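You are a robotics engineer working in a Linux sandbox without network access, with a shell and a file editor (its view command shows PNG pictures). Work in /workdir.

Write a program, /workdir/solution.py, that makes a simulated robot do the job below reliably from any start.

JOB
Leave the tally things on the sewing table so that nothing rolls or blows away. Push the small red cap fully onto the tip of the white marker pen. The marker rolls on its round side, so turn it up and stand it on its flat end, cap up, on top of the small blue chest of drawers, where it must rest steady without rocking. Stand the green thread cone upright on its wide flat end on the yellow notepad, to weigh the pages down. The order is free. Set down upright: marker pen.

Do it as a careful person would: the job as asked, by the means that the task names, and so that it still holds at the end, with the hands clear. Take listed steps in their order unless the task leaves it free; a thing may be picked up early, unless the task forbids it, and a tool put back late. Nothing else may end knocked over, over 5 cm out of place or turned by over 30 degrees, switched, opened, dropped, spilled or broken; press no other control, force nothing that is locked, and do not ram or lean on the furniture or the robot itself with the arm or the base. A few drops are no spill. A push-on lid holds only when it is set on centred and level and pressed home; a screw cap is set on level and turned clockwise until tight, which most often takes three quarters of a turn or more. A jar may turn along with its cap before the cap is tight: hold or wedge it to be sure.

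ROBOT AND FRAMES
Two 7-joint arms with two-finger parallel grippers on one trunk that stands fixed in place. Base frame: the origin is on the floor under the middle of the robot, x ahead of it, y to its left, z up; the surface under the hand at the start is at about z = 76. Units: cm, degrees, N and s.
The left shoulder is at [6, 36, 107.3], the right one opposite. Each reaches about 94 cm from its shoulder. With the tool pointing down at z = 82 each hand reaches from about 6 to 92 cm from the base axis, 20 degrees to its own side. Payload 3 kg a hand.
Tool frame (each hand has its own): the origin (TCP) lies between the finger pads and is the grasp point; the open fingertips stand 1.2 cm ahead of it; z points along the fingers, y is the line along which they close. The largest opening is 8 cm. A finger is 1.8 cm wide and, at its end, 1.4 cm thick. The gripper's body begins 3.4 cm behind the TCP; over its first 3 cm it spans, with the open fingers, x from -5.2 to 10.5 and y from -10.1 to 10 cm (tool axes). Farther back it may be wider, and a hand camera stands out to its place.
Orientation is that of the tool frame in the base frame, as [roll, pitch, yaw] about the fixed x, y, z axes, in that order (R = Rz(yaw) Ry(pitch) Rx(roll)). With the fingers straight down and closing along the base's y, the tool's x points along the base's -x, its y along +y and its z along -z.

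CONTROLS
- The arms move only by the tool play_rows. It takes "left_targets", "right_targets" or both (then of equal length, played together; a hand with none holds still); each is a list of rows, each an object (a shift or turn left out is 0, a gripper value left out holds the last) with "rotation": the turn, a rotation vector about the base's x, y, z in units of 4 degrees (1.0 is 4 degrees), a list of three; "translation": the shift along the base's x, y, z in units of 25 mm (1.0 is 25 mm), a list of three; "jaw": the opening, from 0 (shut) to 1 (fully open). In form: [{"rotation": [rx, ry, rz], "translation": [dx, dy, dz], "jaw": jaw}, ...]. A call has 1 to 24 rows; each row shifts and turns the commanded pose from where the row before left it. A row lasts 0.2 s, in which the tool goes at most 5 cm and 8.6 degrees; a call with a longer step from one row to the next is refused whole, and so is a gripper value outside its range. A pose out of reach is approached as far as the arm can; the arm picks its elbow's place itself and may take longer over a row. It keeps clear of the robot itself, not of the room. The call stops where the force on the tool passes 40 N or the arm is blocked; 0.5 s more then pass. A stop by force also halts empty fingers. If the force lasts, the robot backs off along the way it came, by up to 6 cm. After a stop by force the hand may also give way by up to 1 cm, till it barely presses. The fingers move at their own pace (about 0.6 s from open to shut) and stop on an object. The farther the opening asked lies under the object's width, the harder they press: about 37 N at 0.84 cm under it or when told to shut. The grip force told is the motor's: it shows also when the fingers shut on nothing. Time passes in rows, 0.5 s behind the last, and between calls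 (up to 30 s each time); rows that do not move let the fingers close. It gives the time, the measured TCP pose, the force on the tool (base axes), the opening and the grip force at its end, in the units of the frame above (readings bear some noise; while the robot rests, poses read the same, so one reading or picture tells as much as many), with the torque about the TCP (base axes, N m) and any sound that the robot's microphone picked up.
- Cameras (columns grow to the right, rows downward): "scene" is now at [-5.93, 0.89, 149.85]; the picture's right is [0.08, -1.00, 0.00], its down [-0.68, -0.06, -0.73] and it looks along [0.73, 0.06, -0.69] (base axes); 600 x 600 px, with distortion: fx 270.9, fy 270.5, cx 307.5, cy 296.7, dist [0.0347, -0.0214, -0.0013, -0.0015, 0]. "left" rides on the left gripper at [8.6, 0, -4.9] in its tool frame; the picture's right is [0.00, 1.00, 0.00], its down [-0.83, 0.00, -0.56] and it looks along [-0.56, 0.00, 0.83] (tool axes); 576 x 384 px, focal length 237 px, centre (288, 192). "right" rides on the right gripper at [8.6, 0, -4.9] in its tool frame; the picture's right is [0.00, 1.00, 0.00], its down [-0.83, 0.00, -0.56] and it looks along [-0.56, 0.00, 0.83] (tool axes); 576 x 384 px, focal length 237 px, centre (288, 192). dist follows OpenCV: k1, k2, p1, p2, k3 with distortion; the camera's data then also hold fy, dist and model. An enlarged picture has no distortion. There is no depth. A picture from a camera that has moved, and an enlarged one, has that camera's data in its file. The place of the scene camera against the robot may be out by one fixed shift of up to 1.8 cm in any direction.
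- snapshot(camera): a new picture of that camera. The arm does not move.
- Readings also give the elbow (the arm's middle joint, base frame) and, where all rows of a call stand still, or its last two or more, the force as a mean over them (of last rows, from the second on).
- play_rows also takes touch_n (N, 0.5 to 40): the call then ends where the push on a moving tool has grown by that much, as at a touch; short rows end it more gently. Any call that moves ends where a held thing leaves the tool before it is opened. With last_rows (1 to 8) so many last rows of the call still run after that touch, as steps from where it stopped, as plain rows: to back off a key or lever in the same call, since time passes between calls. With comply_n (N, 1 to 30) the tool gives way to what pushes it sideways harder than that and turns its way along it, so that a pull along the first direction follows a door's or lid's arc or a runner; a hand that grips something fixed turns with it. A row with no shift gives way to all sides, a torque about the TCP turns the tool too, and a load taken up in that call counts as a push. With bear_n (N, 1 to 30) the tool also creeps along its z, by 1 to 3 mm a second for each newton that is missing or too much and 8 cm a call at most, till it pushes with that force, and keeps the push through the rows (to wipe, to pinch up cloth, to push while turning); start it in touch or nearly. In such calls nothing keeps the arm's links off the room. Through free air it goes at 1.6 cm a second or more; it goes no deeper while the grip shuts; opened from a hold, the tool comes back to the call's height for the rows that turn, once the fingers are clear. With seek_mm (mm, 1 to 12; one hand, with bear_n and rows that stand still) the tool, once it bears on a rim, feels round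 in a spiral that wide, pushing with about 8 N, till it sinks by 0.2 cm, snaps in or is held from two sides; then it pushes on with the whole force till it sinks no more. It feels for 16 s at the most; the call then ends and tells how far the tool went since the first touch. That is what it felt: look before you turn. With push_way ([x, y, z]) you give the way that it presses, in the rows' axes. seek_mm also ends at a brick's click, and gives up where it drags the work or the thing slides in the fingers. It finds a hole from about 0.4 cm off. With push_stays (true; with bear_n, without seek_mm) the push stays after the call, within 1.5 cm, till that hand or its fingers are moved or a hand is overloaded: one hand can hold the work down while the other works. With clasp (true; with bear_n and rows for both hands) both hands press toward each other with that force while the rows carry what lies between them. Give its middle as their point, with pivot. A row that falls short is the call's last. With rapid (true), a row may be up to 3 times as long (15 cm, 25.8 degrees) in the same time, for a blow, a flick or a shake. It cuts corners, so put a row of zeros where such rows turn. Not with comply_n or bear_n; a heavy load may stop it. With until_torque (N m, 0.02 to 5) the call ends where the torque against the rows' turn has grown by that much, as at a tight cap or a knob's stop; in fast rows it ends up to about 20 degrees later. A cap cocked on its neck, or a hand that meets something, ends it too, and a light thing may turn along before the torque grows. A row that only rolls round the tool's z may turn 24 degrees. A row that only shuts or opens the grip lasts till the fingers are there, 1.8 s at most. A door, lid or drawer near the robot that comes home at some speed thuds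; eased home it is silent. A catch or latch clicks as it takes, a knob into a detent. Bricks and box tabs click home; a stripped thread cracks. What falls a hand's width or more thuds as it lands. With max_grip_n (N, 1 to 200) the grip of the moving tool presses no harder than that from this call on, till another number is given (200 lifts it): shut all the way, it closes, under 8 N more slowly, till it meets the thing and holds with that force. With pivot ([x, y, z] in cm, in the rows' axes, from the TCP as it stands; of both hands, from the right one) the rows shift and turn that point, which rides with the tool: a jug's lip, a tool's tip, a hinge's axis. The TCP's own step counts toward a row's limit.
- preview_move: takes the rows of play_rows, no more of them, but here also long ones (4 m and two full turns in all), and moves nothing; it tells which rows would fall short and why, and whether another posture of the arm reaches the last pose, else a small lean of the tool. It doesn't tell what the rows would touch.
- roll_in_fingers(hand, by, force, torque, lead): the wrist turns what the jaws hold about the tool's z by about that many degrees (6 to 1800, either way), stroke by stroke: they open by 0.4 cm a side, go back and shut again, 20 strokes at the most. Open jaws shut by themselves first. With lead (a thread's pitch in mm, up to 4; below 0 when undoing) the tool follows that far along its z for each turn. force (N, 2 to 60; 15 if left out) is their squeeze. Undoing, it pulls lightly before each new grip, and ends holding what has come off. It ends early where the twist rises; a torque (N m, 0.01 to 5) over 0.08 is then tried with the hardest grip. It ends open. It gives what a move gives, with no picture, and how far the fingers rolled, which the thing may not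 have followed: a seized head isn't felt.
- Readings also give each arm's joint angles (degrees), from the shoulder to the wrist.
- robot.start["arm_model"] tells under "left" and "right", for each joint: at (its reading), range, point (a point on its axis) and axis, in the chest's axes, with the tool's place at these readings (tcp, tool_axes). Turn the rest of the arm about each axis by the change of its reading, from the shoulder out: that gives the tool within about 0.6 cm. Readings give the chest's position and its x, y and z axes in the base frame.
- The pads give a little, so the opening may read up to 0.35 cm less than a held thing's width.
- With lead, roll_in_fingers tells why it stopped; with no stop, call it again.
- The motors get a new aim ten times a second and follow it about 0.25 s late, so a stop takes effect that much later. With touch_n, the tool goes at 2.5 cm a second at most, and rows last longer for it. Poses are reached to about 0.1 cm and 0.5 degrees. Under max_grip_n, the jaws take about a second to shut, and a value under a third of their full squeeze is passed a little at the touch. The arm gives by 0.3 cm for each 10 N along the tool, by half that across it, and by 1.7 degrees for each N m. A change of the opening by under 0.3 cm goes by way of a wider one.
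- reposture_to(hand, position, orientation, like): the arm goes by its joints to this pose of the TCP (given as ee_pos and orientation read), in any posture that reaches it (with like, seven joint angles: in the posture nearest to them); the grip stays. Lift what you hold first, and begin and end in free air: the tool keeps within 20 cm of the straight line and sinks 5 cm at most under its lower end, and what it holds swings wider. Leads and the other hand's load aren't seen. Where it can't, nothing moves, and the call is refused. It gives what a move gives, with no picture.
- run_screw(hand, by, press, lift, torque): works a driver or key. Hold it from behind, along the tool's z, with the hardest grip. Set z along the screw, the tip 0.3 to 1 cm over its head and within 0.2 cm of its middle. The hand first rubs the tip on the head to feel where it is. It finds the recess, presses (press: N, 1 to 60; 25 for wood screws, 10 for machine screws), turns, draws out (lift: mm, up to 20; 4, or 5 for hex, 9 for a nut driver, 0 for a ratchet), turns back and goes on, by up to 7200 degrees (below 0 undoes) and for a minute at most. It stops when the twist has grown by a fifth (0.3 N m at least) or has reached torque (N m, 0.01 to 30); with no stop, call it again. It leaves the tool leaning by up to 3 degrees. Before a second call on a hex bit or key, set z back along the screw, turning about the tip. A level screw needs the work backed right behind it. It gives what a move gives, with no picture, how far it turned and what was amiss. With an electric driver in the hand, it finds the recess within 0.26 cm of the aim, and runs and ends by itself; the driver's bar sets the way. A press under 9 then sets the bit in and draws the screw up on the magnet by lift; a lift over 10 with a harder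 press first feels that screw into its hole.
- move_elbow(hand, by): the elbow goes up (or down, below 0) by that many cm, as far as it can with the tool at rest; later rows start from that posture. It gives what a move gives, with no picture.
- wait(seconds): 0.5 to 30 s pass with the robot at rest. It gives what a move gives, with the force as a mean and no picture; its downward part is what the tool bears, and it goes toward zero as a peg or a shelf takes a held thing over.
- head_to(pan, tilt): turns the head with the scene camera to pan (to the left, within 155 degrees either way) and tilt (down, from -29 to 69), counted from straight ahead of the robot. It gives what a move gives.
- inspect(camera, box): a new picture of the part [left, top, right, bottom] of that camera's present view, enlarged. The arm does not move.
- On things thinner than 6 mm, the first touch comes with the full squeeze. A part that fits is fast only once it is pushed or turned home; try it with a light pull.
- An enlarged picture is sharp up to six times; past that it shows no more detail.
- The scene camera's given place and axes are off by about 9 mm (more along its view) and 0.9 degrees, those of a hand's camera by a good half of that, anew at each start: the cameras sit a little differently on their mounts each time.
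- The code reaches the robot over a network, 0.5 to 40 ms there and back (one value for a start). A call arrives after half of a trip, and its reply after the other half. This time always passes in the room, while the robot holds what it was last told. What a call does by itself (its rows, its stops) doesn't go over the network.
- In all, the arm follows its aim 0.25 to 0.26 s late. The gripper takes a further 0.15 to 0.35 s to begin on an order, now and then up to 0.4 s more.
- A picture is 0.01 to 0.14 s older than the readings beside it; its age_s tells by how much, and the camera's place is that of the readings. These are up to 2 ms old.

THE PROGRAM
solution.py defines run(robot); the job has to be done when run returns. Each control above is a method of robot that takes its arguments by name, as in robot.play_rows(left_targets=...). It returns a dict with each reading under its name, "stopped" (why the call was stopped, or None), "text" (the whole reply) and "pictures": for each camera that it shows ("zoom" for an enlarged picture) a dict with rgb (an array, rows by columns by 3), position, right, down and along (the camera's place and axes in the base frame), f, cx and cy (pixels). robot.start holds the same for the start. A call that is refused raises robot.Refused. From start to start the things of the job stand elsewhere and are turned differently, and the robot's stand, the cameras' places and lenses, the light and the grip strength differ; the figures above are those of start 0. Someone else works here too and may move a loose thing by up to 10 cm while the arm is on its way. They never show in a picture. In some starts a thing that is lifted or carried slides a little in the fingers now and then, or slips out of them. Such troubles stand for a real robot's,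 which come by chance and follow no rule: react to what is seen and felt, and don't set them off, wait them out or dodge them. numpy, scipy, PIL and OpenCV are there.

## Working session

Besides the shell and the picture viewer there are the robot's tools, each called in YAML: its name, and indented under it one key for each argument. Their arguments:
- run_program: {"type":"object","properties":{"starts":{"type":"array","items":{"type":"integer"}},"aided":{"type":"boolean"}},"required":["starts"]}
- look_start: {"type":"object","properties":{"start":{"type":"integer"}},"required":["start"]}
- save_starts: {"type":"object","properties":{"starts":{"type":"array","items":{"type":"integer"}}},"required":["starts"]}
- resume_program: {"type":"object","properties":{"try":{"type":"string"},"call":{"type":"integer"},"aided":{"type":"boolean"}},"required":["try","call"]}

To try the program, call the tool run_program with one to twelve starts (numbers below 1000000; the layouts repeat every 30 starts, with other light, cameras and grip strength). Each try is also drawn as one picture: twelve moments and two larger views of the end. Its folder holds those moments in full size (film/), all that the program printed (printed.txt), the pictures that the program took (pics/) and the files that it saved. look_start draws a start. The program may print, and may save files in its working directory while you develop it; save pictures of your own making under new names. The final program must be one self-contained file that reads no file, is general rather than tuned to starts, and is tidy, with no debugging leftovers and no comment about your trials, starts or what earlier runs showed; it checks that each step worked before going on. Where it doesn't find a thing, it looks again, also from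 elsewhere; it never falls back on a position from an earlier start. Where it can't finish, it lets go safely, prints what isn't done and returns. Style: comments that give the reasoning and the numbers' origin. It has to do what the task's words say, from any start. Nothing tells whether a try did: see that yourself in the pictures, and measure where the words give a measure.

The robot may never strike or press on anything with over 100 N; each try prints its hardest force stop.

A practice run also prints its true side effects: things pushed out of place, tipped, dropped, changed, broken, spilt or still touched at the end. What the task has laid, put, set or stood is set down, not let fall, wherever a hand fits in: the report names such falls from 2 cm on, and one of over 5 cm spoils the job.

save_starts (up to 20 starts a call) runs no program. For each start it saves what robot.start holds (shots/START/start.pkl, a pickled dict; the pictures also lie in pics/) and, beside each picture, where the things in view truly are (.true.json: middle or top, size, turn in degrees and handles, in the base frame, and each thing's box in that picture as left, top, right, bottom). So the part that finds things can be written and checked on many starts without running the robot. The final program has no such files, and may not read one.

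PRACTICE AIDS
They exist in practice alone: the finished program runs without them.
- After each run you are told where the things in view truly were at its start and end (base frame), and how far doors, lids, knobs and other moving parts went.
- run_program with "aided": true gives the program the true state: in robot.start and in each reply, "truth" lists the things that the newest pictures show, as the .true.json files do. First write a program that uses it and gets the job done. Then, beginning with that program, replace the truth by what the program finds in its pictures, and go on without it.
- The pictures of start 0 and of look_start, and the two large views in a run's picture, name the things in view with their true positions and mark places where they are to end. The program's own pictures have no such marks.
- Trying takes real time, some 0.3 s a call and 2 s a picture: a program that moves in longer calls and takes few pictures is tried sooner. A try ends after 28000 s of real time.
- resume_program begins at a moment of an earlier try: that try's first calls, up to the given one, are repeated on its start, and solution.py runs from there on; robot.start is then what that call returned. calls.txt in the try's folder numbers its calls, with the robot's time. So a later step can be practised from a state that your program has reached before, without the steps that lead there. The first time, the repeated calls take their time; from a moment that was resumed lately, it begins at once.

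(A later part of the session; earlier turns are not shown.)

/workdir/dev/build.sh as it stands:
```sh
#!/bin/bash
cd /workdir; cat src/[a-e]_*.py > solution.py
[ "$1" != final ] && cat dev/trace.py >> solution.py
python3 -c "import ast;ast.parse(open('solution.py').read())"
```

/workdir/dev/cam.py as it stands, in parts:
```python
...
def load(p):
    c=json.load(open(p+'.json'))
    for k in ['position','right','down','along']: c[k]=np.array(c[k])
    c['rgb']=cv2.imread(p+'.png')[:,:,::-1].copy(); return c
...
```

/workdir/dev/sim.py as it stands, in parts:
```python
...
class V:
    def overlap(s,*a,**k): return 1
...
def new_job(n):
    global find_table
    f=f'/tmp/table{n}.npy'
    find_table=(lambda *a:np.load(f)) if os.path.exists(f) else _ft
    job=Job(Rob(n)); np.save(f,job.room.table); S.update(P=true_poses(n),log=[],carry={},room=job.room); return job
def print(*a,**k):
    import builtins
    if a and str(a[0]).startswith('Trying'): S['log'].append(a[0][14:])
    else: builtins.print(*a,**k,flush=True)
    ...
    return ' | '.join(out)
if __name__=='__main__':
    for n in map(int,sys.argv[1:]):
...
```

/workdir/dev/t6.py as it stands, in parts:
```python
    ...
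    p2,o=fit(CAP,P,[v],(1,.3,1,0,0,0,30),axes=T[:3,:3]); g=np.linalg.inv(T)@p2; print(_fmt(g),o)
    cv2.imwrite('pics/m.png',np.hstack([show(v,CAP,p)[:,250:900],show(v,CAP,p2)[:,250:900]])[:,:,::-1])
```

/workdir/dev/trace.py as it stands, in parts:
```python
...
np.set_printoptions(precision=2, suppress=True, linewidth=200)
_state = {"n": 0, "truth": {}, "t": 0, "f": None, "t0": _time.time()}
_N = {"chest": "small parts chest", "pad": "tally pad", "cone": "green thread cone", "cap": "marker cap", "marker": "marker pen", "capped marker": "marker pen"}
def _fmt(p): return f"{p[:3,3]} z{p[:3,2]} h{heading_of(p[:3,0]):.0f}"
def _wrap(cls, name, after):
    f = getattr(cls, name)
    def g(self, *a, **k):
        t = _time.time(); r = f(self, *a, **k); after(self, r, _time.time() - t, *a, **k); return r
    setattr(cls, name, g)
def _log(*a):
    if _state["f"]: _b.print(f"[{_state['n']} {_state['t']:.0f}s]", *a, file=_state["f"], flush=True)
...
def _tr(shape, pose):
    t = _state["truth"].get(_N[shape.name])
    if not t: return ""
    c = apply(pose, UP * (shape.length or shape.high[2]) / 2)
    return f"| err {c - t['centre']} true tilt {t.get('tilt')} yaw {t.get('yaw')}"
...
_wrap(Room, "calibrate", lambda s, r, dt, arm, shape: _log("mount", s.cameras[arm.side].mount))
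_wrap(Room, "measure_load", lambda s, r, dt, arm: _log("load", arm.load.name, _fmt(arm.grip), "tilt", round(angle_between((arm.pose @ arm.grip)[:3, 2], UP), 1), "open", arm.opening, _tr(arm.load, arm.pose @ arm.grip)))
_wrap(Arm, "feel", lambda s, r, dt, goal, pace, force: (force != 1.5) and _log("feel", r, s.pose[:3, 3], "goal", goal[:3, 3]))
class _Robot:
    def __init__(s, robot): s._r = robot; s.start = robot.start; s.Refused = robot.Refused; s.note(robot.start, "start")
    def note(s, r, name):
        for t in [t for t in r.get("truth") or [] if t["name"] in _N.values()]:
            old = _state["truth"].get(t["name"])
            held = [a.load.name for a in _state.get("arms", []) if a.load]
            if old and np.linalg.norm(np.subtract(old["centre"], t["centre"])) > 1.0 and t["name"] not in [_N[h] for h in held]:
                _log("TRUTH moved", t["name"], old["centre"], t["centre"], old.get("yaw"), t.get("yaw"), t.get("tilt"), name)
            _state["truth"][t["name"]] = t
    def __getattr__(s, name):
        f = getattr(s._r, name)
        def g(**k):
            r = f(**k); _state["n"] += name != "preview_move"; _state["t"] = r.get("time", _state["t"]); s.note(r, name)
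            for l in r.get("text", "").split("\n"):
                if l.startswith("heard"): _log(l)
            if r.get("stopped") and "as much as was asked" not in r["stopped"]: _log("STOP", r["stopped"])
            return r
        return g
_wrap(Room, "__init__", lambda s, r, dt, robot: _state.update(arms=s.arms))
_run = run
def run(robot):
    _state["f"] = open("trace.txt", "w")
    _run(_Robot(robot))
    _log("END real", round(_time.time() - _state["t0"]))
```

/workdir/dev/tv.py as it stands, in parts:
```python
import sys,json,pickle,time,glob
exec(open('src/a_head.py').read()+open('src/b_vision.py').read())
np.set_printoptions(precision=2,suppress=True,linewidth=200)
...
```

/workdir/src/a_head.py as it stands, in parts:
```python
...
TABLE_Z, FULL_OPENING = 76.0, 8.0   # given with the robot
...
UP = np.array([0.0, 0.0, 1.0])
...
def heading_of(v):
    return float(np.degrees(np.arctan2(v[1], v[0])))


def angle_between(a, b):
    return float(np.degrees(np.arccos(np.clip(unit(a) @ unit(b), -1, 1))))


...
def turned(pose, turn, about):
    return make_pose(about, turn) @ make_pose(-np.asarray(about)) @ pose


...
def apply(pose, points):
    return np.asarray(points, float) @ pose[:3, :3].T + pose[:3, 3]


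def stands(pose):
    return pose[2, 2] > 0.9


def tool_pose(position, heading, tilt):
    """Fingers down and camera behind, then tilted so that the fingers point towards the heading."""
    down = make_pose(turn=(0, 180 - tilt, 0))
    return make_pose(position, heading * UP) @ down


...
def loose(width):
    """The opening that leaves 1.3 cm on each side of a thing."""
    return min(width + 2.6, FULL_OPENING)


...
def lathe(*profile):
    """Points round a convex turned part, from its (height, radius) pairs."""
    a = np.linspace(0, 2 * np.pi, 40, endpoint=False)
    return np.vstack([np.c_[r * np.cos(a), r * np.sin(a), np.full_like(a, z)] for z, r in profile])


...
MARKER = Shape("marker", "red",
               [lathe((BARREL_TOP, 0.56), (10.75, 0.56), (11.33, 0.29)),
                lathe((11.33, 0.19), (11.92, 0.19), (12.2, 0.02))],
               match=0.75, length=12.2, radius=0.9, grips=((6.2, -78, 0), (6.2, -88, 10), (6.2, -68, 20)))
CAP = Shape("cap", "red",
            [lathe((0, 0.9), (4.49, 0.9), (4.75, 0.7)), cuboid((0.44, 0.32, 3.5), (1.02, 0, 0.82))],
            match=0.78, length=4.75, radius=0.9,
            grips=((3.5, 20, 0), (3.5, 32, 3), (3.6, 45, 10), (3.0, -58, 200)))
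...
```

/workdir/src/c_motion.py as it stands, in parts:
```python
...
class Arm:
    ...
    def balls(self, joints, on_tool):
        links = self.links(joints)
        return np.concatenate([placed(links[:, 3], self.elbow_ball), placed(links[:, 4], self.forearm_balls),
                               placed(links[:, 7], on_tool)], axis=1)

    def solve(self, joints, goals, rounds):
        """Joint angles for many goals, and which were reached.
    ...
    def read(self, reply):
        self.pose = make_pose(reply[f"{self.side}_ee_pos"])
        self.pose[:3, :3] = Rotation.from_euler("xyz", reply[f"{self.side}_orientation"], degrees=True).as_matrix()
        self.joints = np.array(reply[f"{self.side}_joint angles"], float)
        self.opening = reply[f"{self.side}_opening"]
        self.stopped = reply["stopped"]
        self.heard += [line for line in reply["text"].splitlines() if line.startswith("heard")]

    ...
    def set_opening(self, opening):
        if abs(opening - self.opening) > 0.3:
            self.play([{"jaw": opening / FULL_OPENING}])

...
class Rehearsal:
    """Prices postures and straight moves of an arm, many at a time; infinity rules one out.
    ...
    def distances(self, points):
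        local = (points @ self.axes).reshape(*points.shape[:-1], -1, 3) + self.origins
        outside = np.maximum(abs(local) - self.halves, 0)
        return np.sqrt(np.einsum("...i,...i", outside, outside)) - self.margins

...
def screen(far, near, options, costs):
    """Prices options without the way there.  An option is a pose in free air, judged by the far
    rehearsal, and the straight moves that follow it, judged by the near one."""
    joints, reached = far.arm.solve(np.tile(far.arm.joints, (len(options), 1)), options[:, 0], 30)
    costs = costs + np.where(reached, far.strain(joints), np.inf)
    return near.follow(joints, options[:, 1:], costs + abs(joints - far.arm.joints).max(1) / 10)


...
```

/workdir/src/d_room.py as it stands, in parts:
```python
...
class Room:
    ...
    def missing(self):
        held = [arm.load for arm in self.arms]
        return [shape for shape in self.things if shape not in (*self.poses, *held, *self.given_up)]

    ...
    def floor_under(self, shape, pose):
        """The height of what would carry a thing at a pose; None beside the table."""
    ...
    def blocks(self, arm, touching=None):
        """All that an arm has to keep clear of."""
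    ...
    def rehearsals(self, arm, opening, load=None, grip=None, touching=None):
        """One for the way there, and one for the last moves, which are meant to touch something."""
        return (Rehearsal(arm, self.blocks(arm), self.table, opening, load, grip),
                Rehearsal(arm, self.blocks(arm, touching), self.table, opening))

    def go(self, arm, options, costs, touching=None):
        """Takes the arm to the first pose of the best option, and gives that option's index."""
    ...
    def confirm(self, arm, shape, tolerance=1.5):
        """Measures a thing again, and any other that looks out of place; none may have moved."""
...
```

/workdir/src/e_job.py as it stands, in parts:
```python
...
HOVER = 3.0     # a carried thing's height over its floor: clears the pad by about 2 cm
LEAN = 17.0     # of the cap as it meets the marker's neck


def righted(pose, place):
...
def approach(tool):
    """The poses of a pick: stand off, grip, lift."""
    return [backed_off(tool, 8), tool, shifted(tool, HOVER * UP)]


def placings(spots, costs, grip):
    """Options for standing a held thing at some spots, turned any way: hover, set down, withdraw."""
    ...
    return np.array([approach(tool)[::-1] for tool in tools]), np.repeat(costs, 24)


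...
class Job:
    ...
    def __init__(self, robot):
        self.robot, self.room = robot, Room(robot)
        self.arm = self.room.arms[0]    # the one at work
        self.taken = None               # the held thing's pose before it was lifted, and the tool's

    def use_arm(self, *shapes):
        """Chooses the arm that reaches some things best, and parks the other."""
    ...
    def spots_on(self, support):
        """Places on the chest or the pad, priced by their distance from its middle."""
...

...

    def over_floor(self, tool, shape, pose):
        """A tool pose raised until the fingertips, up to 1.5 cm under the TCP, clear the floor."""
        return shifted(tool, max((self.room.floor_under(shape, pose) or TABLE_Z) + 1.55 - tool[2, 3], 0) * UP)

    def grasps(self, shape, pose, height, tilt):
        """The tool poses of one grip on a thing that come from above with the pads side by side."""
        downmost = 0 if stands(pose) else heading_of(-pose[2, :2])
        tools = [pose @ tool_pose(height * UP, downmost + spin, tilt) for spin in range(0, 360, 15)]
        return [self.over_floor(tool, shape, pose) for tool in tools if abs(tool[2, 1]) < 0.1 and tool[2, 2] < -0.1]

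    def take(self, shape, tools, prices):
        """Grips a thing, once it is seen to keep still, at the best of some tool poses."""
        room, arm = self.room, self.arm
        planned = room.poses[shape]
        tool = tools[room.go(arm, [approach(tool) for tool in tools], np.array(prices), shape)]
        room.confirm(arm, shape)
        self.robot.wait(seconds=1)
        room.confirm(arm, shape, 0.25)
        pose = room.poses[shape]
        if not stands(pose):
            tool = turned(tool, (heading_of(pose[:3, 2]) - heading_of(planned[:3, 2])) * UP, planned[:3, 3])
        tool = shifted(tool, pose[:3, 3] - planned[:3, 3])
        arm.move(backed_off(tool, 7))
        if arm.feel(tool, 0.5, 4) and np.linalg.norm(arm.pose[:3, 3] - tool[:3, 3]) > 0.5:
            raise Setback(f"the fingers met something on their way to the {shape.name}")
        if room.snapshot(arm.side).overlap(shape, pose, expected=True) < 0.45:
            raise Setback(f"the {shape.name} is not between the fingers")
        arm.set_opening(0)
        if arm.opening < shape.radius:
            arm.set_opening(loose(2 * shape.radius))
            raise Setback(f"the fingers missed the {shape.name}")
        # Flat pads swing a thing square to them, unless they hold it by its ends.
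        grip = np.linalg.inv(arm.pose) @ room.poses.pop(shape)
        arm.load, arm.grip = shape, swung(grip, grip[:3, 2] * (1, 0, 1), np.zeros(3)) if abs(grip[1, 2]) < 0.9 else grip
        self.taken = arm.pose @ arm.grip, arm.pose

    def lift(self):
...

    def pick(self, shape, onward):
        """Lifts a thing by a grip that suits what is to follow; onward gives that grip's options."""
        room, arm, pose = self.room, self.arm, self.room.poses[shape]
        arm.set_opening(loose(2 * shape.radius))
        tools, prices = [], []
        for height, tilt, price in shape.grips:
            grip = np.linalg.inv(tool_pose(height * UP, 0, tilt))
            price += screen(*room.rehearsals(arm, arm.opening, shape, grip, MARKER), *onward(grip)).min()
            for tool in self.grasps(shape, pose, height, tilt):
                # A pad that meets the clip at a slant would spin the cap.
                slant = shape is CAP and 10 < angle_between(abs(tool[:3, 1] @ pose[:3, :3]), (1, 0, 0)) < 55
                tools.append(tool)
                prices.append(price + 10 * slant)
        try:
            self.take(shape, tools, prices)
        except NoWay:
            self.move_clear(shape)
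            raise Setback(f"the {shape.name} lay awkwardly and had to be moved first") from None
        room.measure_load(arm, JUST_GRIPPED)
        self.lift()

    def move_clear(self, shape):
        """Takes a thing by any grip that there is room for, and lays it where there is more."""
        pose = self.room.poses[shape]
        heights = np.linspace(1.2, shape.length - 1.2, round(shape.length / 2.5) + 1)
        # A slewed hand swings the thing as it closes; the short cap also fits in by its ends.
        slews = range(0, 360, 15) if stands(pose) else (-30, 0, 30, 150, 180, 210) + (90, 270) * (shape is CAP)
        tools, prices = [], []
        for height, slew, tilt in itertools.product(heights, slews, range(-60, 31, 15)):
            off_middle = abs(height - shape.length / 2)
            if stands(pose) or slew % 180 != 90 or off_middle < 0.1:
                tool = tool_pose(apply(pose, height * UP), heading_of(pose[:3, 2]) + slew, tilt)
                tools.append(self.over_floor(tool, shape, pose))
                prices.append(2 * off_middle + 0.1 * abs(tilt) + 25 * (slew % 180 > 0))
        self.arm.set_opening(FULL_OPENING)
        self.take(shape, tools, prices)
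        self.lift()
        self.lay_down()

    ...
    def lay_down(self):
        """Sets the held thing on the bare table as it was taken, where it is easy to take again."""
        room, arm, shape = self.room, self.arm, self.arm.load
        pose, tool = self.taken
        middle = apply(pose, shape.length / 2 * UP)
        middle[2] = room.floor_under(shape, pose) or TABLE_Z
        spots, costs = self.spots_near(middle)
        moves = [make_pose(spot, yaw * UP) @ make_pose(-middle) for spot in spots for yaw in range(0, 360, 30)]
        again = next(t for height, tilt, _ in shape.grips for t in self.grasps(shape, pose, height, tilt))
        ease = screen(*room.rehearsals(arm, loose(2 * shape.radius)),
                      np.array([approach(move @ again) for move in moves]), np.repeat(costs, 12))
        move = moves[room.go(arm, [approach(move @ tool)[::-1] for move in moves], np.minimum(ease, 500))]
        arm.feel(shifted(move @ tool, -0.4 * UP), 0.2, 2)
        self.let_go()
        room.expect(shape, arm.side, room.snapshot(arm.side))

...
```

```bash
cd /workdir && cat > dev/why.py <<'E'
exec(open('dev/sim.py').read().split("if __name__")[0])
def names(room,touching=None):
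    n=['top','pole','cross','disc','pin','reddisc','wheel','machine']+['work']*bool(room.missing())
    n+=[s.name for s in room.poses if not s.radius or s is not touching]+['handles']*(CHEST in room.poses)+['o1','o2','o3','body']
    return n
def why(room,arm,tool,opening,touching=None,load=None,grip=None,j0=None):
    R=Rehearsal(arm,room.blocks(arm,touching),room.table,opening,load,grip)
    j,ok=arm.solve((arm.joints if j0 is None else j0)[None],tool[None],40); b=arm.balls(j,R.on_tool)[0]; g=R.distances(b[:,:3])-b[:,3:]
    nm=names(room,touching); lab=['elbow']+[f'fore{i}' for i in range(8)]+[str(tuple(np.round(x[:3],1).tolist())) for x in R.on_tool]
    return f"ok={ok[0]} j={np.round(j[0])} "+'; '.join(f"{nm[k]} {g[:,k].min():.1f} {lab[g[:,k].argmin()]}" for k in np.argsort(g.min(0))[:3] if g[:,k].min()<1.5)
def draw(room,extra=(),k=8):
    im=np.full((50*k,90*k,3),255,np.uint8); T=np.linalg.inv(room.table)
    px=lambda p:np.rint(np.c_[45-apply(T,p)[:,1],45-apply(T,p)[:,0]]*k).astype(np.int32)
    poly=lambda p,c,t=2:cv2.polylines(im,[cv2.convexHull(px(p))],True,c,t)
    for lo,hi,m in FIXTURES[1:]: poly(apply(room.table,list(itertools.product(*zip(np.subtract(lo,m-1.5),np.add(hi,m-1.5))))),(120,120,120),1)
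    poly(apply(room.table,[(0,-40,0),(0,40,0),(45,40,0),(45,-40,0)]),(0,0,0))
    for s,p in list(room.poses.items())+list(extra):
        poly(apply(p,np.vstack(s.parts)),{'red':(0,0,255),'blue':(255,0,0),'green':(0,160,0),'yellow':(0,200,200)}[s.colour])
        if s is MARKER: poly(apply(p,lathe((0,.9),(8.7,.9))),(90,90,90),1)
        if s is CHEST: poly(apply(p,list(itertools.product((8,10.5),(-3.5,3.5),(1,)))),(255,0,0),1)
    return im
if __name__=='__main__':
  ims=[]
  for n in map(int,sys.argv[1:]):
    job=new_job(n); room=job.room; arm=job.use_arm(MARKER,CHEST); print(n,arm.side,'table',room.table[:3,3],heading_of(room.table[:3,0]))
    ims.append(draw(room)); cv2.putText(ims[-1],str(n),(10,30),0,1,(0,0,0),2)
    for h,t,_ in MARKER.grips:
        for tool in job.grasps(MARKER,room.poses[MARKER],h,t):
            grip=np.linalg.inv(tool_pose(h*UP,0,t))
            print('  ',t,why(room,arm,tool,4.4,MARKER),'| onward',screen(*room.rehearsals(arm,4.4,MARKER,grip,MARKER),*placings(*job.spots_on(CHEST),grip)).min().round())
  while len(ims)%3: ims.append(ims[0]*0)
  cv2.imwrite('pics/m.png',cv2.resize(np.vstack([np.hstack(ims[i:i+3]) for i in range(0,len(ims),3)]),None,fx=.66,fy=.66,interpolation=cv2.INTER_AREA))
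E
python3 dev/why.py 0 5 11 14 19 22
```

```text
0 left table [51.5 -6.5 76. ] 0.0
   -78 ok=True j=[ 15.  32.  -6. 126. -23.  14.  67.] top 0.4 (0.0, -2.9, 0.3) | onward 31.0
   -88 ok=True j=[  7.  33.   3. 123.  -7.  23.  50.] top 0.4 (0.0, -2.9, 0.3); chest 1.2 (0.0, -8.0, -6.0) | onward 39.0
   -68 ok=True j=[ 28.  34. -19. 127. -45.   8.  91.] top 0.4 (0.0, -2.9, 0.3) | onward 27.0
5 left table [51.5 -5.5 76. ] 0.0
   -78 ok=True j=[ 18.  32.  -8. 127. -19.  14.  64.] chest -1.9 (0.0, -8.0, -10.0); top 0.4 (0.0, 2.9, 0.3) | onward 22.0
   -88 ok=True j=[ 11.  32.  -0. 123.  -3.  23.  47.] chest -0.9 (0.0, -8.0, -10.0); top 0.4 (0.0, 2.9, 0.3) | onward 33.0
   -68 ok=True j=[ 30.  34. -21. 128. -42.   7.  89.] chest -2.7 (0.0, -8.0, -10.0); top 0.4 (0.0, 2.9, 0.3) | onward 19.0
11 left table [51.5  4.5 76. ] 0.0
   -78 ok=True j=[  8.  31.  -8. 129. -16.  10.  51.] chest -1.8 (0.0, -8.0, -6.0); top 0.4 (0.0, -2.9, 0.3) | onward 26.0
   -88 ok=True j=[  2.  32.  -1. 125.  -1.  22.  36.] chest -1.7 (0.0, -8.0, -10.0); top 0.4 (0.0, -2.9, 0.3) | onward 37.0
   -68 ok=True j=[ 23.  34. -25. 131. -37.  -1.  75.] chest -1.1 (0.0, -8.0, -6.0); top 0.4 (0.0, -2.9, 0.3) | onward 21.0
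14 left table [33.2 41.  76. ] 45.00000000000001
   -78 ok=True j=[-75.  18.  13. 166.  25. -17.  -9.] top 0.4 (0.0, 2.9, 0.3); chest 0.7 (0.0, -8.0, -10.0) | onward 26.0
   -88 ok=True j=[-72.  14.  -0. 163. -12.   1.  19.] top 0.4 (0.0, 2.9, 0.3); chest 1.5 (0.0, -8.0, -10.0) | onward 35.0
   -68 ok=False j=[-66.  24.   2. 169.  10. -33.   5.] top -0.3 (0.0, -2.9, 0.3); chest -0.2 (0.0, -8.0, -10.0) | onward 24.0
19 left table [51.5 -4.5 76. ] 0.0
   -78 ok=True j=[ 11.  32.  -2. 126. -28.  15.  71.] chest -1.8 (0.0, -8.0, -6.0); top 0.4 (0.0, -2.9, 0.3) | onward 25.0
   -88 ok=True j=[  4.  33.   5. 123. -11.  23.  53.] chest -1.2 (0.0, -8.0, -10.0); top 0.4 (0.0, -2.9, 0.3) | onward 37.0
   -68 ok=True j=[ 19.  33. -11. 126. -56.  11.  99.] chest -1.7 (0.0, -8.0, -6.0); top 0.4 (0.0, -2.9, 0.3) | onward 19.0
22 left table [52.5 -1.5 76. ] 0.0
   -78 ok=True j=[ 15.  32. -10. 129. -14.  11.  55.] chest -2.3 (0.0, -8.0, -6.0); top 0.4 (0.0, 2.9, 0.3) | onward 24.0
   -88 ok=True j=[  7.  32.  -2. 124.  -1.  22.  41.] chest -2.3 (0.0, -8.0, -10.0); top 0.4 (0.0, 2.9, 0.3) | onward 36.0
   -68 ok=True j=[ 30.  35. -26. 131. -33.   2.  77.] chest -1.7 (0.0, -8.0, -6.0); top 0.4 (0.0, 2.9, 0.3); handles 1.4 (0.0, -8.0, -10.0) | onward 18.0
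```

View /workdir/pics/m.png

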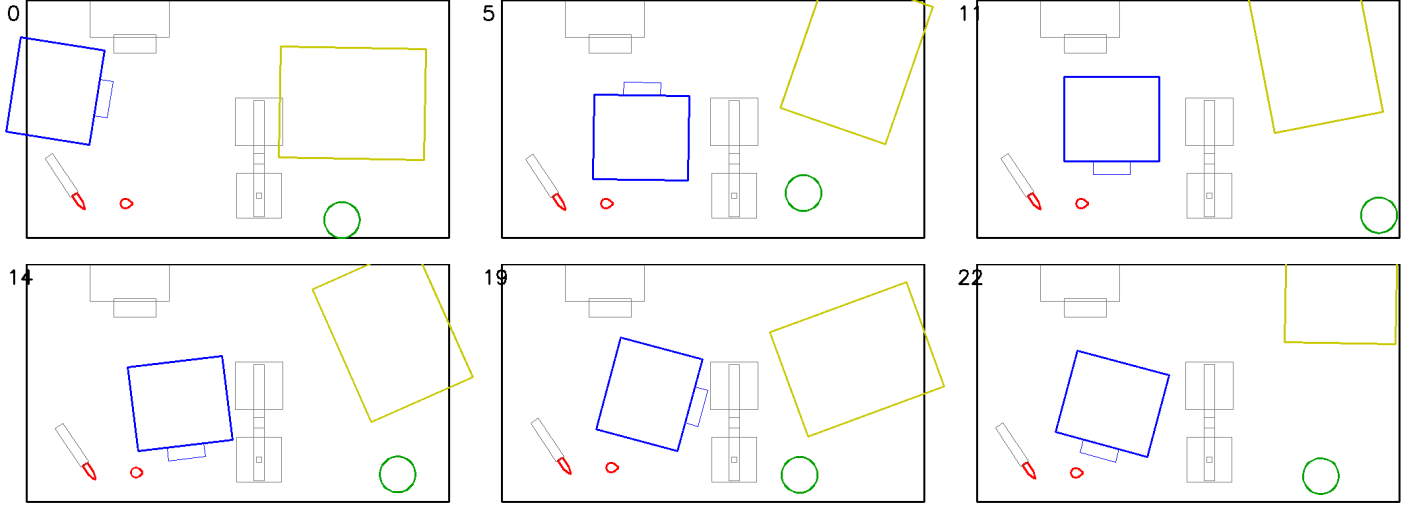

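```bash
cd /workdir && cat > dev/ed.py <<'E'
def sub(path, old, new):
    s=open(path).read(); assert s.count(old)==1,(path,old,s.count(old)); open(path,'w').write(s.replace(old,new))
def between(path, a, b, new):
    s=open(path).read(); assert s.count(a)==1,(a,s.count(a)); i=s.index(a); j=s.index(b,i) if b else len(s); open(path,'w').write(s[:i]+new+s[j:])
A,B,C,D,E=['/workdir/src/'+f for f in ('a_head.py','b_vision.py','c_motion.py','d_room.py','e_job.py')]
E
python3 - <<'X'
exec(open('dev/ed.py').read())
between(E,'    def over_floor(','    def take(','''    def grasps(self, shape, height, tilt, slews=SLEWS):
        """Tool poses and prices for one grip: from all sides of a standing thing, and over a lying
        one slewed by some angles, which may keep the wide hand off the chest."""
        room, pose = self.room, self.room.poses[shape]
        tool = pose @ tool_pose(height * UP, 0 if stands(pose) else heading_of(-pose[2, :2]), tilt)
        # The fingertips stand up to 1.5 cm under the TCP, and must clear the floor.
        tool[2, 3] = max(tool[2, 3], (room.floor_under(shape, pose) or TABLE_Z) + 1.55)
        if tool[2, 2] > -0.1:
            return
        ends = apply(pose, np.outer((0, shape.length), UP))
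        surroundings = room.rehearsals(self.arm, 0, touching=shape)[1]
        for yaw in range(0, 360, 15) if stands(pose) else slews:
            about = turned(np.eye(4), yaw * UP, tool[:3, 3])
            if stands(pose):
                # A pad that meets the clip at a slant would spin the cap.
                to_clip = angle_between(abs((about @ tool)[:3, 1] @ pose[:3, :3]), (1, 0, 0))
                yield about @ tool, 10 * (shape is CAP and 10 < to_clip < 55)
            else:
                swing = (yaw + 45) % 90 - 45
                swung_ends = apply(turned(np.eye(4), swing * UP, tool[:3, 3]), ends)
                if swing == 0 or surroundings.distances(swung_ends).min() > 0.4:
                    yield about @ tool, abs(swing)

''')
between(E,'''        room, arm, pose = self.room, self.arm, self.room.poses[shape]
        arm.set_opening(loose(2''','        try:\n            self.take','''        room, arm = self.room, self.arm
        arm.set_opening(loose(2 * shape.radius))
        grasps = []
        for height, tilt, price in shape.grips:
            grip = np.linalg.inv(tool_pose(height * UP, 0, tilt))
            price += screen(*room.rehearsals(arm, arm.opening, shape, grip, MARKER), *onward(grip)).min()
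            grasps += [(tool, price + extra) for tool, extra in self.grasps(shape, height, tilt)]
''')
sub(E,'''        try:
            self.take(shape, tools, prices)''','''        try:
            self.take(shape, grasps)''')
between(E,'''        pose = self.room.poses[shape]
        heights =''','''        self.lift()
        self.lay_down()''','''        slews = SLEWS + tuple(slew + 180 for slew in SLEWS)
        grasps = []
        for tilt in range(-150, 46, 15):
            for offset in np.arange(0, shape.length / 2 - 1, 2.4):
                for height in {shape.length / 2 - offset, shape.length / 2 + offset}:
                    by_ends = (90, 270) * (shape.length < FULL_OPENING - 2 and offset == 0)
                    grasps += [(tool, 2 * offset + price) for tool, price in self.grasps(shape, height, tilt, slews + by_ends)]
        self.arm.set_opening(FULL_OPENING)
        self.take(shape, grasps)
''')
between(E,'    def take(','        room.confirm(arm, shape)\n','''    def take(self, shape, grasps):
        """Grips a thing, once it is seen to keep still, at the best of some priced tool poses."""
        room, arm, planned = self.room, self.arm, self.room.poses[shape]
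        tools, prices = zip(*grasps)
        tool = tools[room.go(arm, [approach(tool) for tool in tools], np.array(prices), shape)]
''')
sub(E,'''LEAN = 17.0     # of the cap as it meets the marker's neck
''','''LEAN = 17.0     # of the cap as it meets the marker's neck
SLEWS = (0, -10, 10, -20, 20, -30, 30)      # at 30 degrees the open pads pass a marker by 0.6 cm
''')
sub(E,'''        self.taken = arm.pose @ arm.grip, arm.pose
''','''        self.taken = arm.pose @ arm.grip, arm.pose
''')
sub(E,'''        again = next(t for height, tilt, _ in shape.grips for t in self.grasps(shape, pose, height, tilt))
''','''        again = grip_tool(pose, *shape.grips[0 if stands(pose) else -1][:2])
''')
sub(E,'''        tool = pose @ tool_pose(height * UP, 0 if stands(pose) else heading_of(-pose[2, :2]), tilt)
        # The fingertips stand up to 1.5 cm under the TCP, and must clear the floor.
        tool[2, 3] = max(tool[2, 3], (room.floor_under(shape, pose) or TABLE_Z) + 1.55)
''','''        tool = self.gripping(shape, pose, height, tilt)
''')
sub(E,"again = grip_tool(pose, *","again = self.gripping(shape, pose, *")
sub(E,'''    def grasps(self''','''    def gripping(self, shape, pose, height, tilt):
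        """The tool's pose for a grip on a thing at rest, with the pads side by side."""
        tool = pose @ tool_pose(height * UP, 0 if stands(pose) else heading_of(-pose[2, :2]), tilt)
        # The fingertips stand up to 1.5 cm under the TCP, and must clear the floor.
        tool[2, 3] = max(tool[2, 3], (self.room.floor_under(shape, pose) or TABLE_Z) + 1.55)
        return tool

    def grasps(self''')
sub(A,"grips=((6.2, -78, 0), (6.2, -88, 10), (6.2, -68, 20)))","grips=((6.2, -88, 5), (6.2, -68, 25), (6.2, -78, 0)))")
X
export OMP_NUM_THREADS=1 OPENBLAS_NUM_THREADS=1; (python3 dev/sim.py 0 5 11 19 22 > /tmp/a.txt 2>&1 &  python3 dev/sim.py 14 > /tmp/b.txt 2>&1; wait); cat /tmp/a.txt /tmp/b.txt | cut -c1-260; python3 -c "
import pickle;m=pickle.load(open('shots/14/start.pkl','rb'));print(m['arm_model']['left']['range'],m['left_joint angles'],m['left_ee_pos'])"
```

```text
Traceback (most recent call last):
  File "/workdir/dev/sim.py", line 77, in <module>
    t=time.time(); job=new_job(n); ok=[job.persist(s) for s in (job.weigh_down_pad,job.cap_and_stand_marker)]
                                       ~~~~~~~~~~~^^^
  File "<string>", line 1277, in persist
  File "<string>", line 1258, in cap_and_stand_marker
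  File "<string>", line 1249, in ensure
  File "<string>", line 1159, in stand_on
  File "<string>", line 1086, in pick
  File "/workdir/dev/sim.py", line 55, in take
    S['target']=shape; _take(s,shape,*a); S['log'].append(f"{shape.name[:4]}@{180-angle_between(s.arm.grip[:3,2],UP):.0f}")
                       ~~~~~^^^^^^^^^^^^
  File "<string>", line 1050, in take
ValueError: not enough values to unpack (expected 2, got 0)
Traceback (most recent call last):
  File "/workdir/dev/sim.py", line 77, in <module>
    t=time.time(); job=new_job(n); ok=[job.persist(s) for s in (job.weigh_down_pad,job.cap_and_stand_marker)]
                                       ~~~~~~~~~~~^^^
  File "<string>", line 1277, in persist
  File "<string>", line 1258, in cap_and_stand_marker
  File "<string>", line 1249, in ensure
  File "<string>", line 1159, in stand_on
  File "<string>", line 1086, in pick
  File "/workdir/dev/sim.py", line 55, in take
    S['target']=shape; _take(s,shape,*a); S['log'].append(f"{shape.name[:4]}@{180-angle_between(s.arm.grip[:3,2],UP):.0f}")
                       ~~~~~^^^^^^^^^^^^
  File "<string>", line 1050, in take
ValueError: not enough values to unpack (expected 2, got 0)
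[[-164.0, 164.0], [-99.0, 99.0], [-164.0, 164.0], [6.0, 174.0], [-164.0, 164.0], [-33.0, 179.0], [-209.0, 119.0]] [-81.5, -22.7, -6.9, 141.1, -3.0, 61.5, -86.4] [6.88, 77.97, 107.84]
```

```bash
cd /workdir && sed -i 's/heading_of(-pose\[2, :2\])/heading_of(pose[2, :2])/' src/e_job.py
export OMP_NUM_THREADS=1 OPENBLAS_NUM_THREADS=1; (python3 dev/sim.py 0 5 11 19 22 > /tmp/a.txt 2>&1 &  python3 dev/sim.py 14 > /tmp/b.txt 2>&1; wait); cat /tmp/a.txt /tmp/b.txt | cut -c1-260
```

```text
0 [True, True] ['cone@10', 'mark@78', 'cap@20'] cone len 27 top 10 edge 3 | mark len 40 top 23 edge 7 | cap len 41 top 29 edge 6 13s
5 [True, True] ['cone@10', 'mark@88', 'cap@32'] cone len 33 top 10 edge 8 | mark len 39 top 23 edge 9 | cap len 38 top 29 edge 7 9s
11 [True, True] ['cone@10', 'mark@78', 'cap@20'] cone len 39 top 11 edge 4 | mark len 39 top 22 edge 9 | cap len 39 top 29 edge 7 9s
19 [True, True] ['cone@10', 'mark@78', 'cap@20'] cone len 30 top 10 edge 5 | mark len 40 top 23 edge 10 | cap len 36 top 29 edge 7 12s
22 [True, True] ['cone@45', 'mark@78', 'cap@20'] cone len 44 top 10 edge 5 | mark len 34 top 21 edge 8 | cap len 36 top 29 edge 6 12s
14 [True, True] ['cone@10', 'mark@78', 'cap@58'] cone len 32 top 10 edge 5 | mark len 38 top 21 edge 9 | cap len 41 top 29 edge 6 17s
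```

```bash
cd /workdir && python3 - <<'X'
exec(open('dev/ed.py').read())
T='dev/trace.py'
between(T,'_wrap(Room, "measure_load"','class _Robot:','''def _load(s, r, dt, arm, *a):
    p = arm.pose @ arm.grip; v = _state["view"]
    _log("load", arm.load.name, _fmt(arm.grip), "tilt", round(angle_between(p[:3, 2], UP), 1), "open", arm.opening, f"iou {v.overlap(arm.load, p, True):.2f}", _tr(arm.load, p))
_wrap(Room, "measure_load", _load)
_wrap(Room, "close_up", lambda s, r, dt, *a: _state.update(view=r))
def _feel(s, r, dt, goal, pace, force):
    if force == 1.5: _state["hook"].append(round(float((s.pose @ s.grip)[2, 3] - _state["job"].room.poses[MARKER][2, 3] - NECK_TOP), 2))
    elif force != 2.5: _log("feel", force, r, s.pose[:3, 3], "goal", goal[:3, 3])
_wrap(Arm, "feel", _feel)
def _hook(s, r, dt):
    _log("PRINT hook", r, _state["hook"]); _state["hook"] = []
_wrap(Job, "hook_cap", _hook)
_wrap(Job, "__init__", lambda s, r, dt, robot: _state.update(job=s, hook=[], drop=None, drops=0, rng=np.random.default_rng(int(abs(robot.start["pictures"]["left"]["rgb"].sum())))))
def _take(s, r, dt, shape, grasps):
    _log("PRINT take", shape.name, s.arm.side, f"grip {180 - angle_between(s.arm.grip[:3, 2], UP):.0f}", "open", s.arm.opening)
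    hit = _state["rng"].random() < _INJECT.get(shape.name, 0) and _state["drops"] < 4
    _state["drop"] = _state["rng"].uniform(4, 24 if shape is CONE else 36) if hit else None
_wrap(Job, "take", _take)
def _lost(s, r, dt, *a):
    if _state.pop("lost", None):
        T = np.linalg.inv(s.table)
        _log("PRINT landed", [(sh.name, np.round(apply(T, apply(p, sh.length / 2 * UP))).tolist(), "up" if stands(p) else round(heading_of(T[:3, :3] @ p[:3, 2]))) for sh, p in s.poses.items() if sh.name == _state["what"]], "chest", np.round(apply(T, s.poses[CHEST][:3, 3])[:2]))
_wrap(Room, "find", _lost)
''')
between(T,'''        def g(**k):
            r = f(**k)''','''            for l in r.get''','''        def g(**k):
            arm = _state["job"].arm if "job" in _state else None
            if name == "play_rows" and k.get("touch_n") == 2.5 and _state["drop"] is not None:
                key = f"{arm.side}_targets"; rows = k[key]; step = 2.5 * np.linalg.norm(rows[0]["translation"])
                if step * len(rows) < _state["drop"]: _state["drop"] -= step * len(rows)
                else:
                    n = max(1, int(_state["drop"] / step)); _state["drop"] = None; _state["drops"] += 1
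                    f(**{key: rows[:n]}); f(**{key: [{"jaw": min(1, (arm.opening + 0.5) / 8)}]}); _state["n"] += 2
                    k = {key: [{"jaw": 0}]}; _log("PRINT injected drop")
            r = f(**k); _state["n"] += name != "preview_move"; _state["t"] = r.get("time", _state["t"]); s.note(r, name)
            if arm and arm.load and name == "play_rows" and r[f"{arm.side}_opening"] < arm.load.radius:
                _state.update(lost=True, what=arm.load.name)
                _log("PRINT lost at", np.round(apply(np.linalg.inv(_state["job"].room.table), r[f"{arm.side}_ee_pos"])), "tilt", round(angle_between(Rotation.from_euler("xyz", r[f"{arm.side}_orientation"], degrees=True).apply(arm.grip[:3, 2]), UP)))
''')
sub(T,'''_state = {''','''_INJECT = {}
_state = {''')
open('dev/build.sh','w').write('''#!/bin/bash
cd /workdir; cat src/[a-e]_*.py > solution.py
[ "$1" != final ] && cat dev/trace.py >> solution.py
[ "$1" == inject ] && echo "_INJECT = $2" >> solution.py
python3 -c "import ast;ast.parse(open('solution.py').read())"
''')
X
sed -i 's/"TRUTH|STOP/XX/; s/PRINT|TRUTH|STOP|heard|END/PRINT|TRUTH|STOP|heard|END/' dev/ev.sh; cat > dev/ev.sh <<'E'
#!/bin/bash
# short event list of the runs from a number on
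cd /workdir/runs; for d in $(ls -d */ | awk -F_ -v a=$1 -v b=${2:-9999} '$1>=a && $1<=b'); do echo "== $d"; grep -E "PRINT|TRUTH|STOP|END" $d/trace.txt | grep -v "held thing left" | sed -E 's/ +/ /g; s/\[ /[/g; s/ \]/]/g; s/PRINT //; s/Trying again: /! /; s/\.0\b//g' | cut -c1-${W:-150}; done
E
dev/build.sh
```

```text
(no output)
```

run_program:
  starts: [1,2,3,5,6,14]
  aided: true

```text
start 1: the program ran to its end; ended at 420 s after 301 calls; force stops 0; side effects: none; picture: runs/018_start1/film.png
truly, at the start (base frame, cm): marker pen middle [61.9, 30.9, 76.9], turned 124.0 degrees; small parts chest middle [78.5, 12.6, 82.1], turned 126.0 degrees; green thread cone middle [55.0, -27.3, 82.0], turned -87.0 degrees; tally pad middle [81.7, -22.1, 76.4], turned -177.0 degrees; marker cap middle [58.0, 19.8, 78.3], turned 180.0 degrees; handwheel middle [88.3, 19.5, 96.2], turned to 0.0 degrees (shut 0.0, open 360.0); upper parts drawer middle [78.1, 13.2, 83.7], slid to 0.0 (shut 0.0, open 11.0); red thread cone middle [73.5, -4.0, 89.0], turned 180.0 degrees; lower parts drawer middle [78.1, 13.2, 77.9], slid to 0.0 (shut 0.0, open 11.0); bobbin winder latch middle [93.3, 16.9, 102.0], turned to -35.0 degrees (shut -35.0, open 10.0); stitch length dial middle [96.5, 25.6, 92.8], turned to -15.0 degrees (shut -105.0, open 105.0); reverse lever middle [96.3, 26.0, 86.8], turned to -0.0 degrees (shut 0.0, open 25.0)
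truly, at the end (base frame, cm): marker pen middle [75.5, 12.7, 94.3], turned 82.0 degrees; small parts chest middle [78.5, 12.6, 82.1], turned 126.0 degrees; green thread cone middle [82.0, -20.9, 82.8], turned -39.0 degrees; tally pad middle [81.7, -22.1, 76.4], turned -177.0 degrees
truly, parts that move: handwheel turns from 0 (shut) to 360 (open) degrees: 0 at the start, 0 to 0 on the way, 0 at the end; upper parts drawer slides from 0 (shut) to 110 (open) mm: 0 at the start, 0 to 0 on the way, 0 at the end; lower parts drawer slides from 0 (shut) to 110 (open) mm: 0 at the start, 0 to 0 on the way, 0 at the end; bobbin winder latch turns from -35 (shut) to 10 (open) degrees: -35 at the start, -35 to -35 on the way, -35 at the end; stitch length dial turns from -105 (shut) to 105 (open) degrees: -15 at the start, -15 to -15 on the way, -15 at the end; reverse lever turns from 0 (shut) to 25 (open) degrees: -0 at the start, -0 to -0 on the way, -0 at the end; bobbin winder spindle turns from 0 (shut) to 360 (open) degrees: 0 at the start, 0 to 0 on the way, 0 at the end; needle lamp switch turns from -40 (shut) to 40 (open) degrees: -40 at the start, -40 to -40 on the way, -40 at the end

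start 2: the program ran to its end; ended at 199 s after 151 calls; force stops 0; side effects: none; picture: runs/018_start2/film.png
truly, at the start (base frame, cm): marker pen middle [66.9, 25.9, 76.9], turned 124.0 degrees; small parts chest middle [83.1, 5.2, 82.1], turned -179.0 degrees; green thread cone middle [62.7, -40.8, 82.0], turned -163.0 degrees; tally pad middle [94.3, -33.2, 76.4], turned -175.0 degrees; marker cap middle [63.0, 14.8, 78.3], turned 180.0 degrees; red thread cone middle [78.5, -9.0, 89.0], turned 180.0 degrees; upper parts drawer middle [82.4, 5.2, 83.7], slid to 0.0 (shut 0.0, open 11.0)
truly, at the end (base frame, cm): marker pen middle [81.9, 5.2, 94.3], turned -87.0 degrees; small parts chest middle [83.1, 5.2, 82.1], turned -179.0 degrees; green thread cone middle [94.6, -32.5, 82.8], turned -94.0 degrees; tally pad middle [94.3, -33.2, 76.4], turned -175.0 degrees
truly, parts that move: upper parts drawer slides from 0 (shut) to 110 (open) mm: 0 at the start, 0 to 0 on the way, 0 at the end; lower parts drawer slides from 0 (shut) to 110 (open) mm: 0 at the start, 0 to 0 on the way, 0 at the end; handwheel turns from 0 (shut) to 360 (open) degrees: 0 at the start, 0 to 0 on the way, 0 at the end; bobbin winder latch turns from -35 (shut) to 10 (open) degrees: -35 at the start, -35 to -35 on the way, -35 at the end; stitch length dial turns from -105 (shut) to 105 (open) degrees: -15 at the start, -15 to -15 on the way, -15 at the end; reverse lever turns from 0 (shut) to 25 (open) degrees: -0 at the start, -0 to -0 on the way, -0 at the end; speed dial turns from -90 (shut) to 90 (open) degrees: 0 at the start, 0 to 0 on the way, 0 at the end; bobbin winder spindle turns from 0 (shut) to 360 (open) degrees: 0 at the start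, 0 to 0 on the way, 0 at the end

start 3: the program ran to its end; ended at 213 s after 187 calls; force stops 0; side effects: none; picture: runs/018_start3/film.png
truly, at the start (base frame, cm): marker pen middle [61.9, 35.9, 76.9], turned 124.0 degrees; small parts chest middle [79.4, 24.6, 82.1], turned 80.0 degrees; green thread cone middle [59.2, -25.9, 82.0], turned 170.0 degrees; tally pad middle [78.5, -18.4, 76.4], turned 13.0 degrees; marker cap middle [58.0, 24.8, 78.3], turned 180.0 degrees; red thread cone middle [73.5, 1.0, 89.0], turned 180.0 degrees; upper parts drawer middle [79.5, 25.3, 83.7], slid to 0.0 (shut 0.0, open 11.0); handwheel middle [88.3, 24.5, 96.2], turned to 0.0 degrees (shut 0.0, open 360.0)
truly, at the end (base frame, cm): marker pen middle [78.8, 25.4, 94.3], turned -104.0 degrees; small parts chest middle [79.4, 24.6, 82.1], turned 80.0 degrees; green thread cone middle [78.6, -20.9, 82.8], turned -177.0 degrees; tally pad middle [78.5, -18.4, 76.4], turned 13.0 degrees
truly, parts that move: upper parts drawer slides from 0 (shut) to 110 (open) mm: 0 at the start, 0 to 0 on the way, 0 at the end; handwheel turns from 0 (shut) to 360 (open) degrees: 0 at the start, 0 to 0 on the way, 0 at the end; lower parts drawer slides from 0 (shut) to 110 (open) mm: 0 at the start, 0 to 0 on the way, 0 at the end; bobbin winder latch turns from -35 (shut) to 10 (open) degrees: -35 at the start, -35 to -35 on the way, -35 at the end; speed dial turns from -90 (shut) to 90 (open) degrees: 0 at the start, 0 to 0 on the way, 0 at the end; stitch length dial turns from -105 (shut) to 105 (open) degrees: -15 at the start, -15 to -15 on the way, -15 at the end; reverse lever turns from 0 (shut) to 25 (open) degrees: -0 at the start,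 -0 to -0 on the way, -0 at the end; needle lamp switch turns from -40 (shut) to 40 (open) degrees: -40 at the start, -40 to -40 on the way, -40 at the end

start 5: the program ran to its end; ended at 1085 s after 732 calls; force stops 0; side effects: cone green tipped; picture: runs/018_start5/film.png
truly, at the start (base frame, cm): marker pen middle [61.8, 25.9, 76.9], turned 124.0 degrees; small parts chest middle [70.5, 8.1, 82.1], turned -1.0 degrees; green thread cone middle [60.0, -22.6, 82.0], turned -90.0 degrees; tally pad middle [85.7, -32.7, 76.4], turned 71.0 degrees; marker cap middle [58.0, 14.8, 78.3], turned -180.0 degrees; red thread cone middle [73.5, -9.0, 89.0], turned -180.0 degrees; handwheel middle [88.3, 14.5, 96.2], turned to 0.0 degrees (shut 0.0, open 360.0); bobbin winder latch middle [93.3, 11.9, 102.0], turned to -35.0 degrees (shut -35.0, open 10.0); stitch length dial middle [96.5, 20.7, 92.8], turned to -15.0 degrees (shut -105.0, open 105.0); reverse lever middle [96.2, 21.1, 86.8], turned to -0.0 degrees (shut 0.0, open 25.0)
truly, at the end (base frame, cm): marker pen middle [71.6, 7.8, 94.3], turned -122.0 degrees; small parts chest middle [70.5, 8.0, 82.1], turned -1.0 degrees; green thread cone middle [78.2, -19.3, 79.4], turned -169.0 degrees; tally pad middle [85.7, -32.7, 76.4], turned 71.0 degrees
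truly, parts that move: handwheel turns from 0 (shut) to 360 (open) degrees: 0 at the start, 0 to 0 on the way, 0 at the end; bobbin winder latch turns from -35 (shut) to 10 (open) degrees: -35 at the start, -35 to -35 on the way, -35 at the end; stitch length dial turns from -105 (shut) to 105 (open) degrees: -15 at the start, -15 to -15 on the way, -15 at the end; reverse lever turns from 0 (shut) to 25 (open) degrees: -0 at the start, -0 to -0 on the way, -0 at the end; lower parts drawer slides from 0 (shut) to 110 (open) mm: 0 at the start, 0 to 0 on the way, 0 at the end; upper parts drawer slides from 0 (shut) to 110 (open) mm: 0 at the start, 0 to 0 on the way, 0 at the end; speed dial turns from -90 (shut) to 90 (open) degrees: 0 at the start, 0 to 0 on the way, 0 at the end; bobbin winder spindle turns from 0 (shut) to 360 (open) degrees: 0 at the start, 0 to 0 on the way, 0 at the end

start 6: the program ran to its end; ended at 298 s after 246 calls; force stops 0; side effects: none; picture: runs/018_start6/film.png
truly, at the start (base frame, cm): marker pen middle [66.9, 25.9, 76.9], turned 124.0 degrees; small parts chest middle [82.9, 10.3, 82.1], turned 5.0 degrees; green thread cone middle [62.8, -33.6, 82.0], turned -168.0 degrees; tally pad middle [86.7, -31.6, 76.4], turned 180.0 degrees; red thread cone middle [78.5, -9.0, 89.0], turned 180.0 degrees; marker cap middle [63.0, 14.8, 78.3], turned 180.0 degrees
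truly, at the end (base frame, cm): marker pen middle [80.8, 11.1, 94.3], turned -101.0 degrees; small parts chest middle [82.9, 10.3, 82.1], turned 5.0 degrees; green thread cone middle [86.7, -30.5, 82.8], turned -161.0 degrees; tally pad middle [86.7, -31.6, 76.4], turned 180.0 degrees
truly, parts that move: handwheel turns from 0 (shut) to 360 (open) degrees: 0 at the start, 0 to 0 on the way, 0 at the end; bobbin winder latch turns from -35 (shut) to 10 (open) degrees: -35 at the start, -35 to -35 on the way, -35 at the end; speed dial turns from -90 (shut) to 90 (open) degrees: 0 at the start, 0 to 0 on the way, 0 at the end; stitch length dial turns from -105 (shut) to 105 (open) degrees: -15 at the start, -15 to -15 on the way, -15 at the end; reverse lever turns from 0 (shut) to 25 (open) degrees: -0 at the start, -0 to -0 on the way, -0 at the end; counter reset button slides from 0 (shut) to 3 (open) mm: -0 at the start, -0 to -0 on the way, -0 at the end; stitch button slides from 0 (shut) to 3 (open) mm: -0 at the start, -0 to -0 on the way, -0 at the end; needle lamp switch turns from -40 (shut) to 40 (open) degrees: -40 at the start, -40 to -40 on the way, -40 at the end

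start 14: the program ran to its end; ended at 1227 s after 692 calls; force stops 0; side effects: none; picture: runs/018_start14/film.png
truly, at the start (base frame, cm): marker pen middle [18.3, 69.1, 76.9], turned 169.0 degrees; small parts chest middle [38.7, 61.9, 82.1], turned -128.0 degrees; green thread cone middle [58.3, 23.3, 82.0], turned -122.0 degrees; tally pad middle [76.5, 42.9, 76.4], turned -21.0 degrees; marker cap middle [23.5, 58.6, 78.3], turned -135.0 degrees; handwheel middle [45.1, 79.7, 96.2], turned to 0.0 degrees (shut 0.0, open 360.0); upper parts drawer middle [38.2, 61.3, 83.7], slid to 0.0 (shut 0.0, open 11.0); stitch length dial middle [46.6, 89.9, 92.8], turned to -15.0 degrees (shut -105.0, open 105.0); power switch middle [23.8, 87.2, 68.2], turned to 40.0 degrees (shut -40.0, open 40.0)
truly, at the end (base frame, cm): marker pen middle [38.7, 61.6, 94.3], turned -85.0 degrees; small parts chest middle [38.7, 61.9, 82.1], turned -128.0 degrees; green thread cone middle [73.6, 39.9, 82.8], turned 33.0 degrees; tally pad middle [76.5, 42.9, 76.4], turned -21.0 degrees; marker cap middle [38.9, 62.3, 101.7], turned 164.0 degrees; red thread cone middle [51.3, 52.7, 89.0], turned -135.0 degrees; upper parts drawer middle [38.2, 61.3, 83.7], slid to 0.0 (shut 0.0, open 11.0); lower parts drawer middle [38.2, 61.3, 77.9], slid to 0.0 (shut 0.0, open 11.0); handwheel middle [45.1, 79.7, 96.2], turned to 0.0 degrees (shut 0.0, open 360.0)
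truly, parts that move: handwheel turns from 0 (shut) to 360 (open) degrees: 0 at the start, 0 to 0 on the way, 0 at the end; upper parts drawer slides from 0 (shut) to 110 (open) mm: 0 at the start, 0 to 0 on the way, 0 at the end; stitch length dial turns from -105 (shut) to 105 (open) degrees: -15 at the start, -15 to -15 on the way, -15 at the end; power switch turns from -40 (shut) to 40 (open) degrees: 40 at the start, 40 to 40 on the way, 40 at the end; lower parts drawer slides from 0 (shut) to 110 (open) mm: 0 at the start, 0 to 0 on the way, 0 at the end; reverse lever turns from 0 (shut) to 25 (open) degrees: -0 at the start, -0 to -0 on the way, -0 at the end; speed dial turns from -90 (shut) to 90 (open) degrees: 0 at the start, 0 to 0 on the way, 0 at the end; needle lamp switch turns from -40 (shut) to 40 (open) degrees: -40 at the start, -40 to -40 on the way, -40 at the end
```

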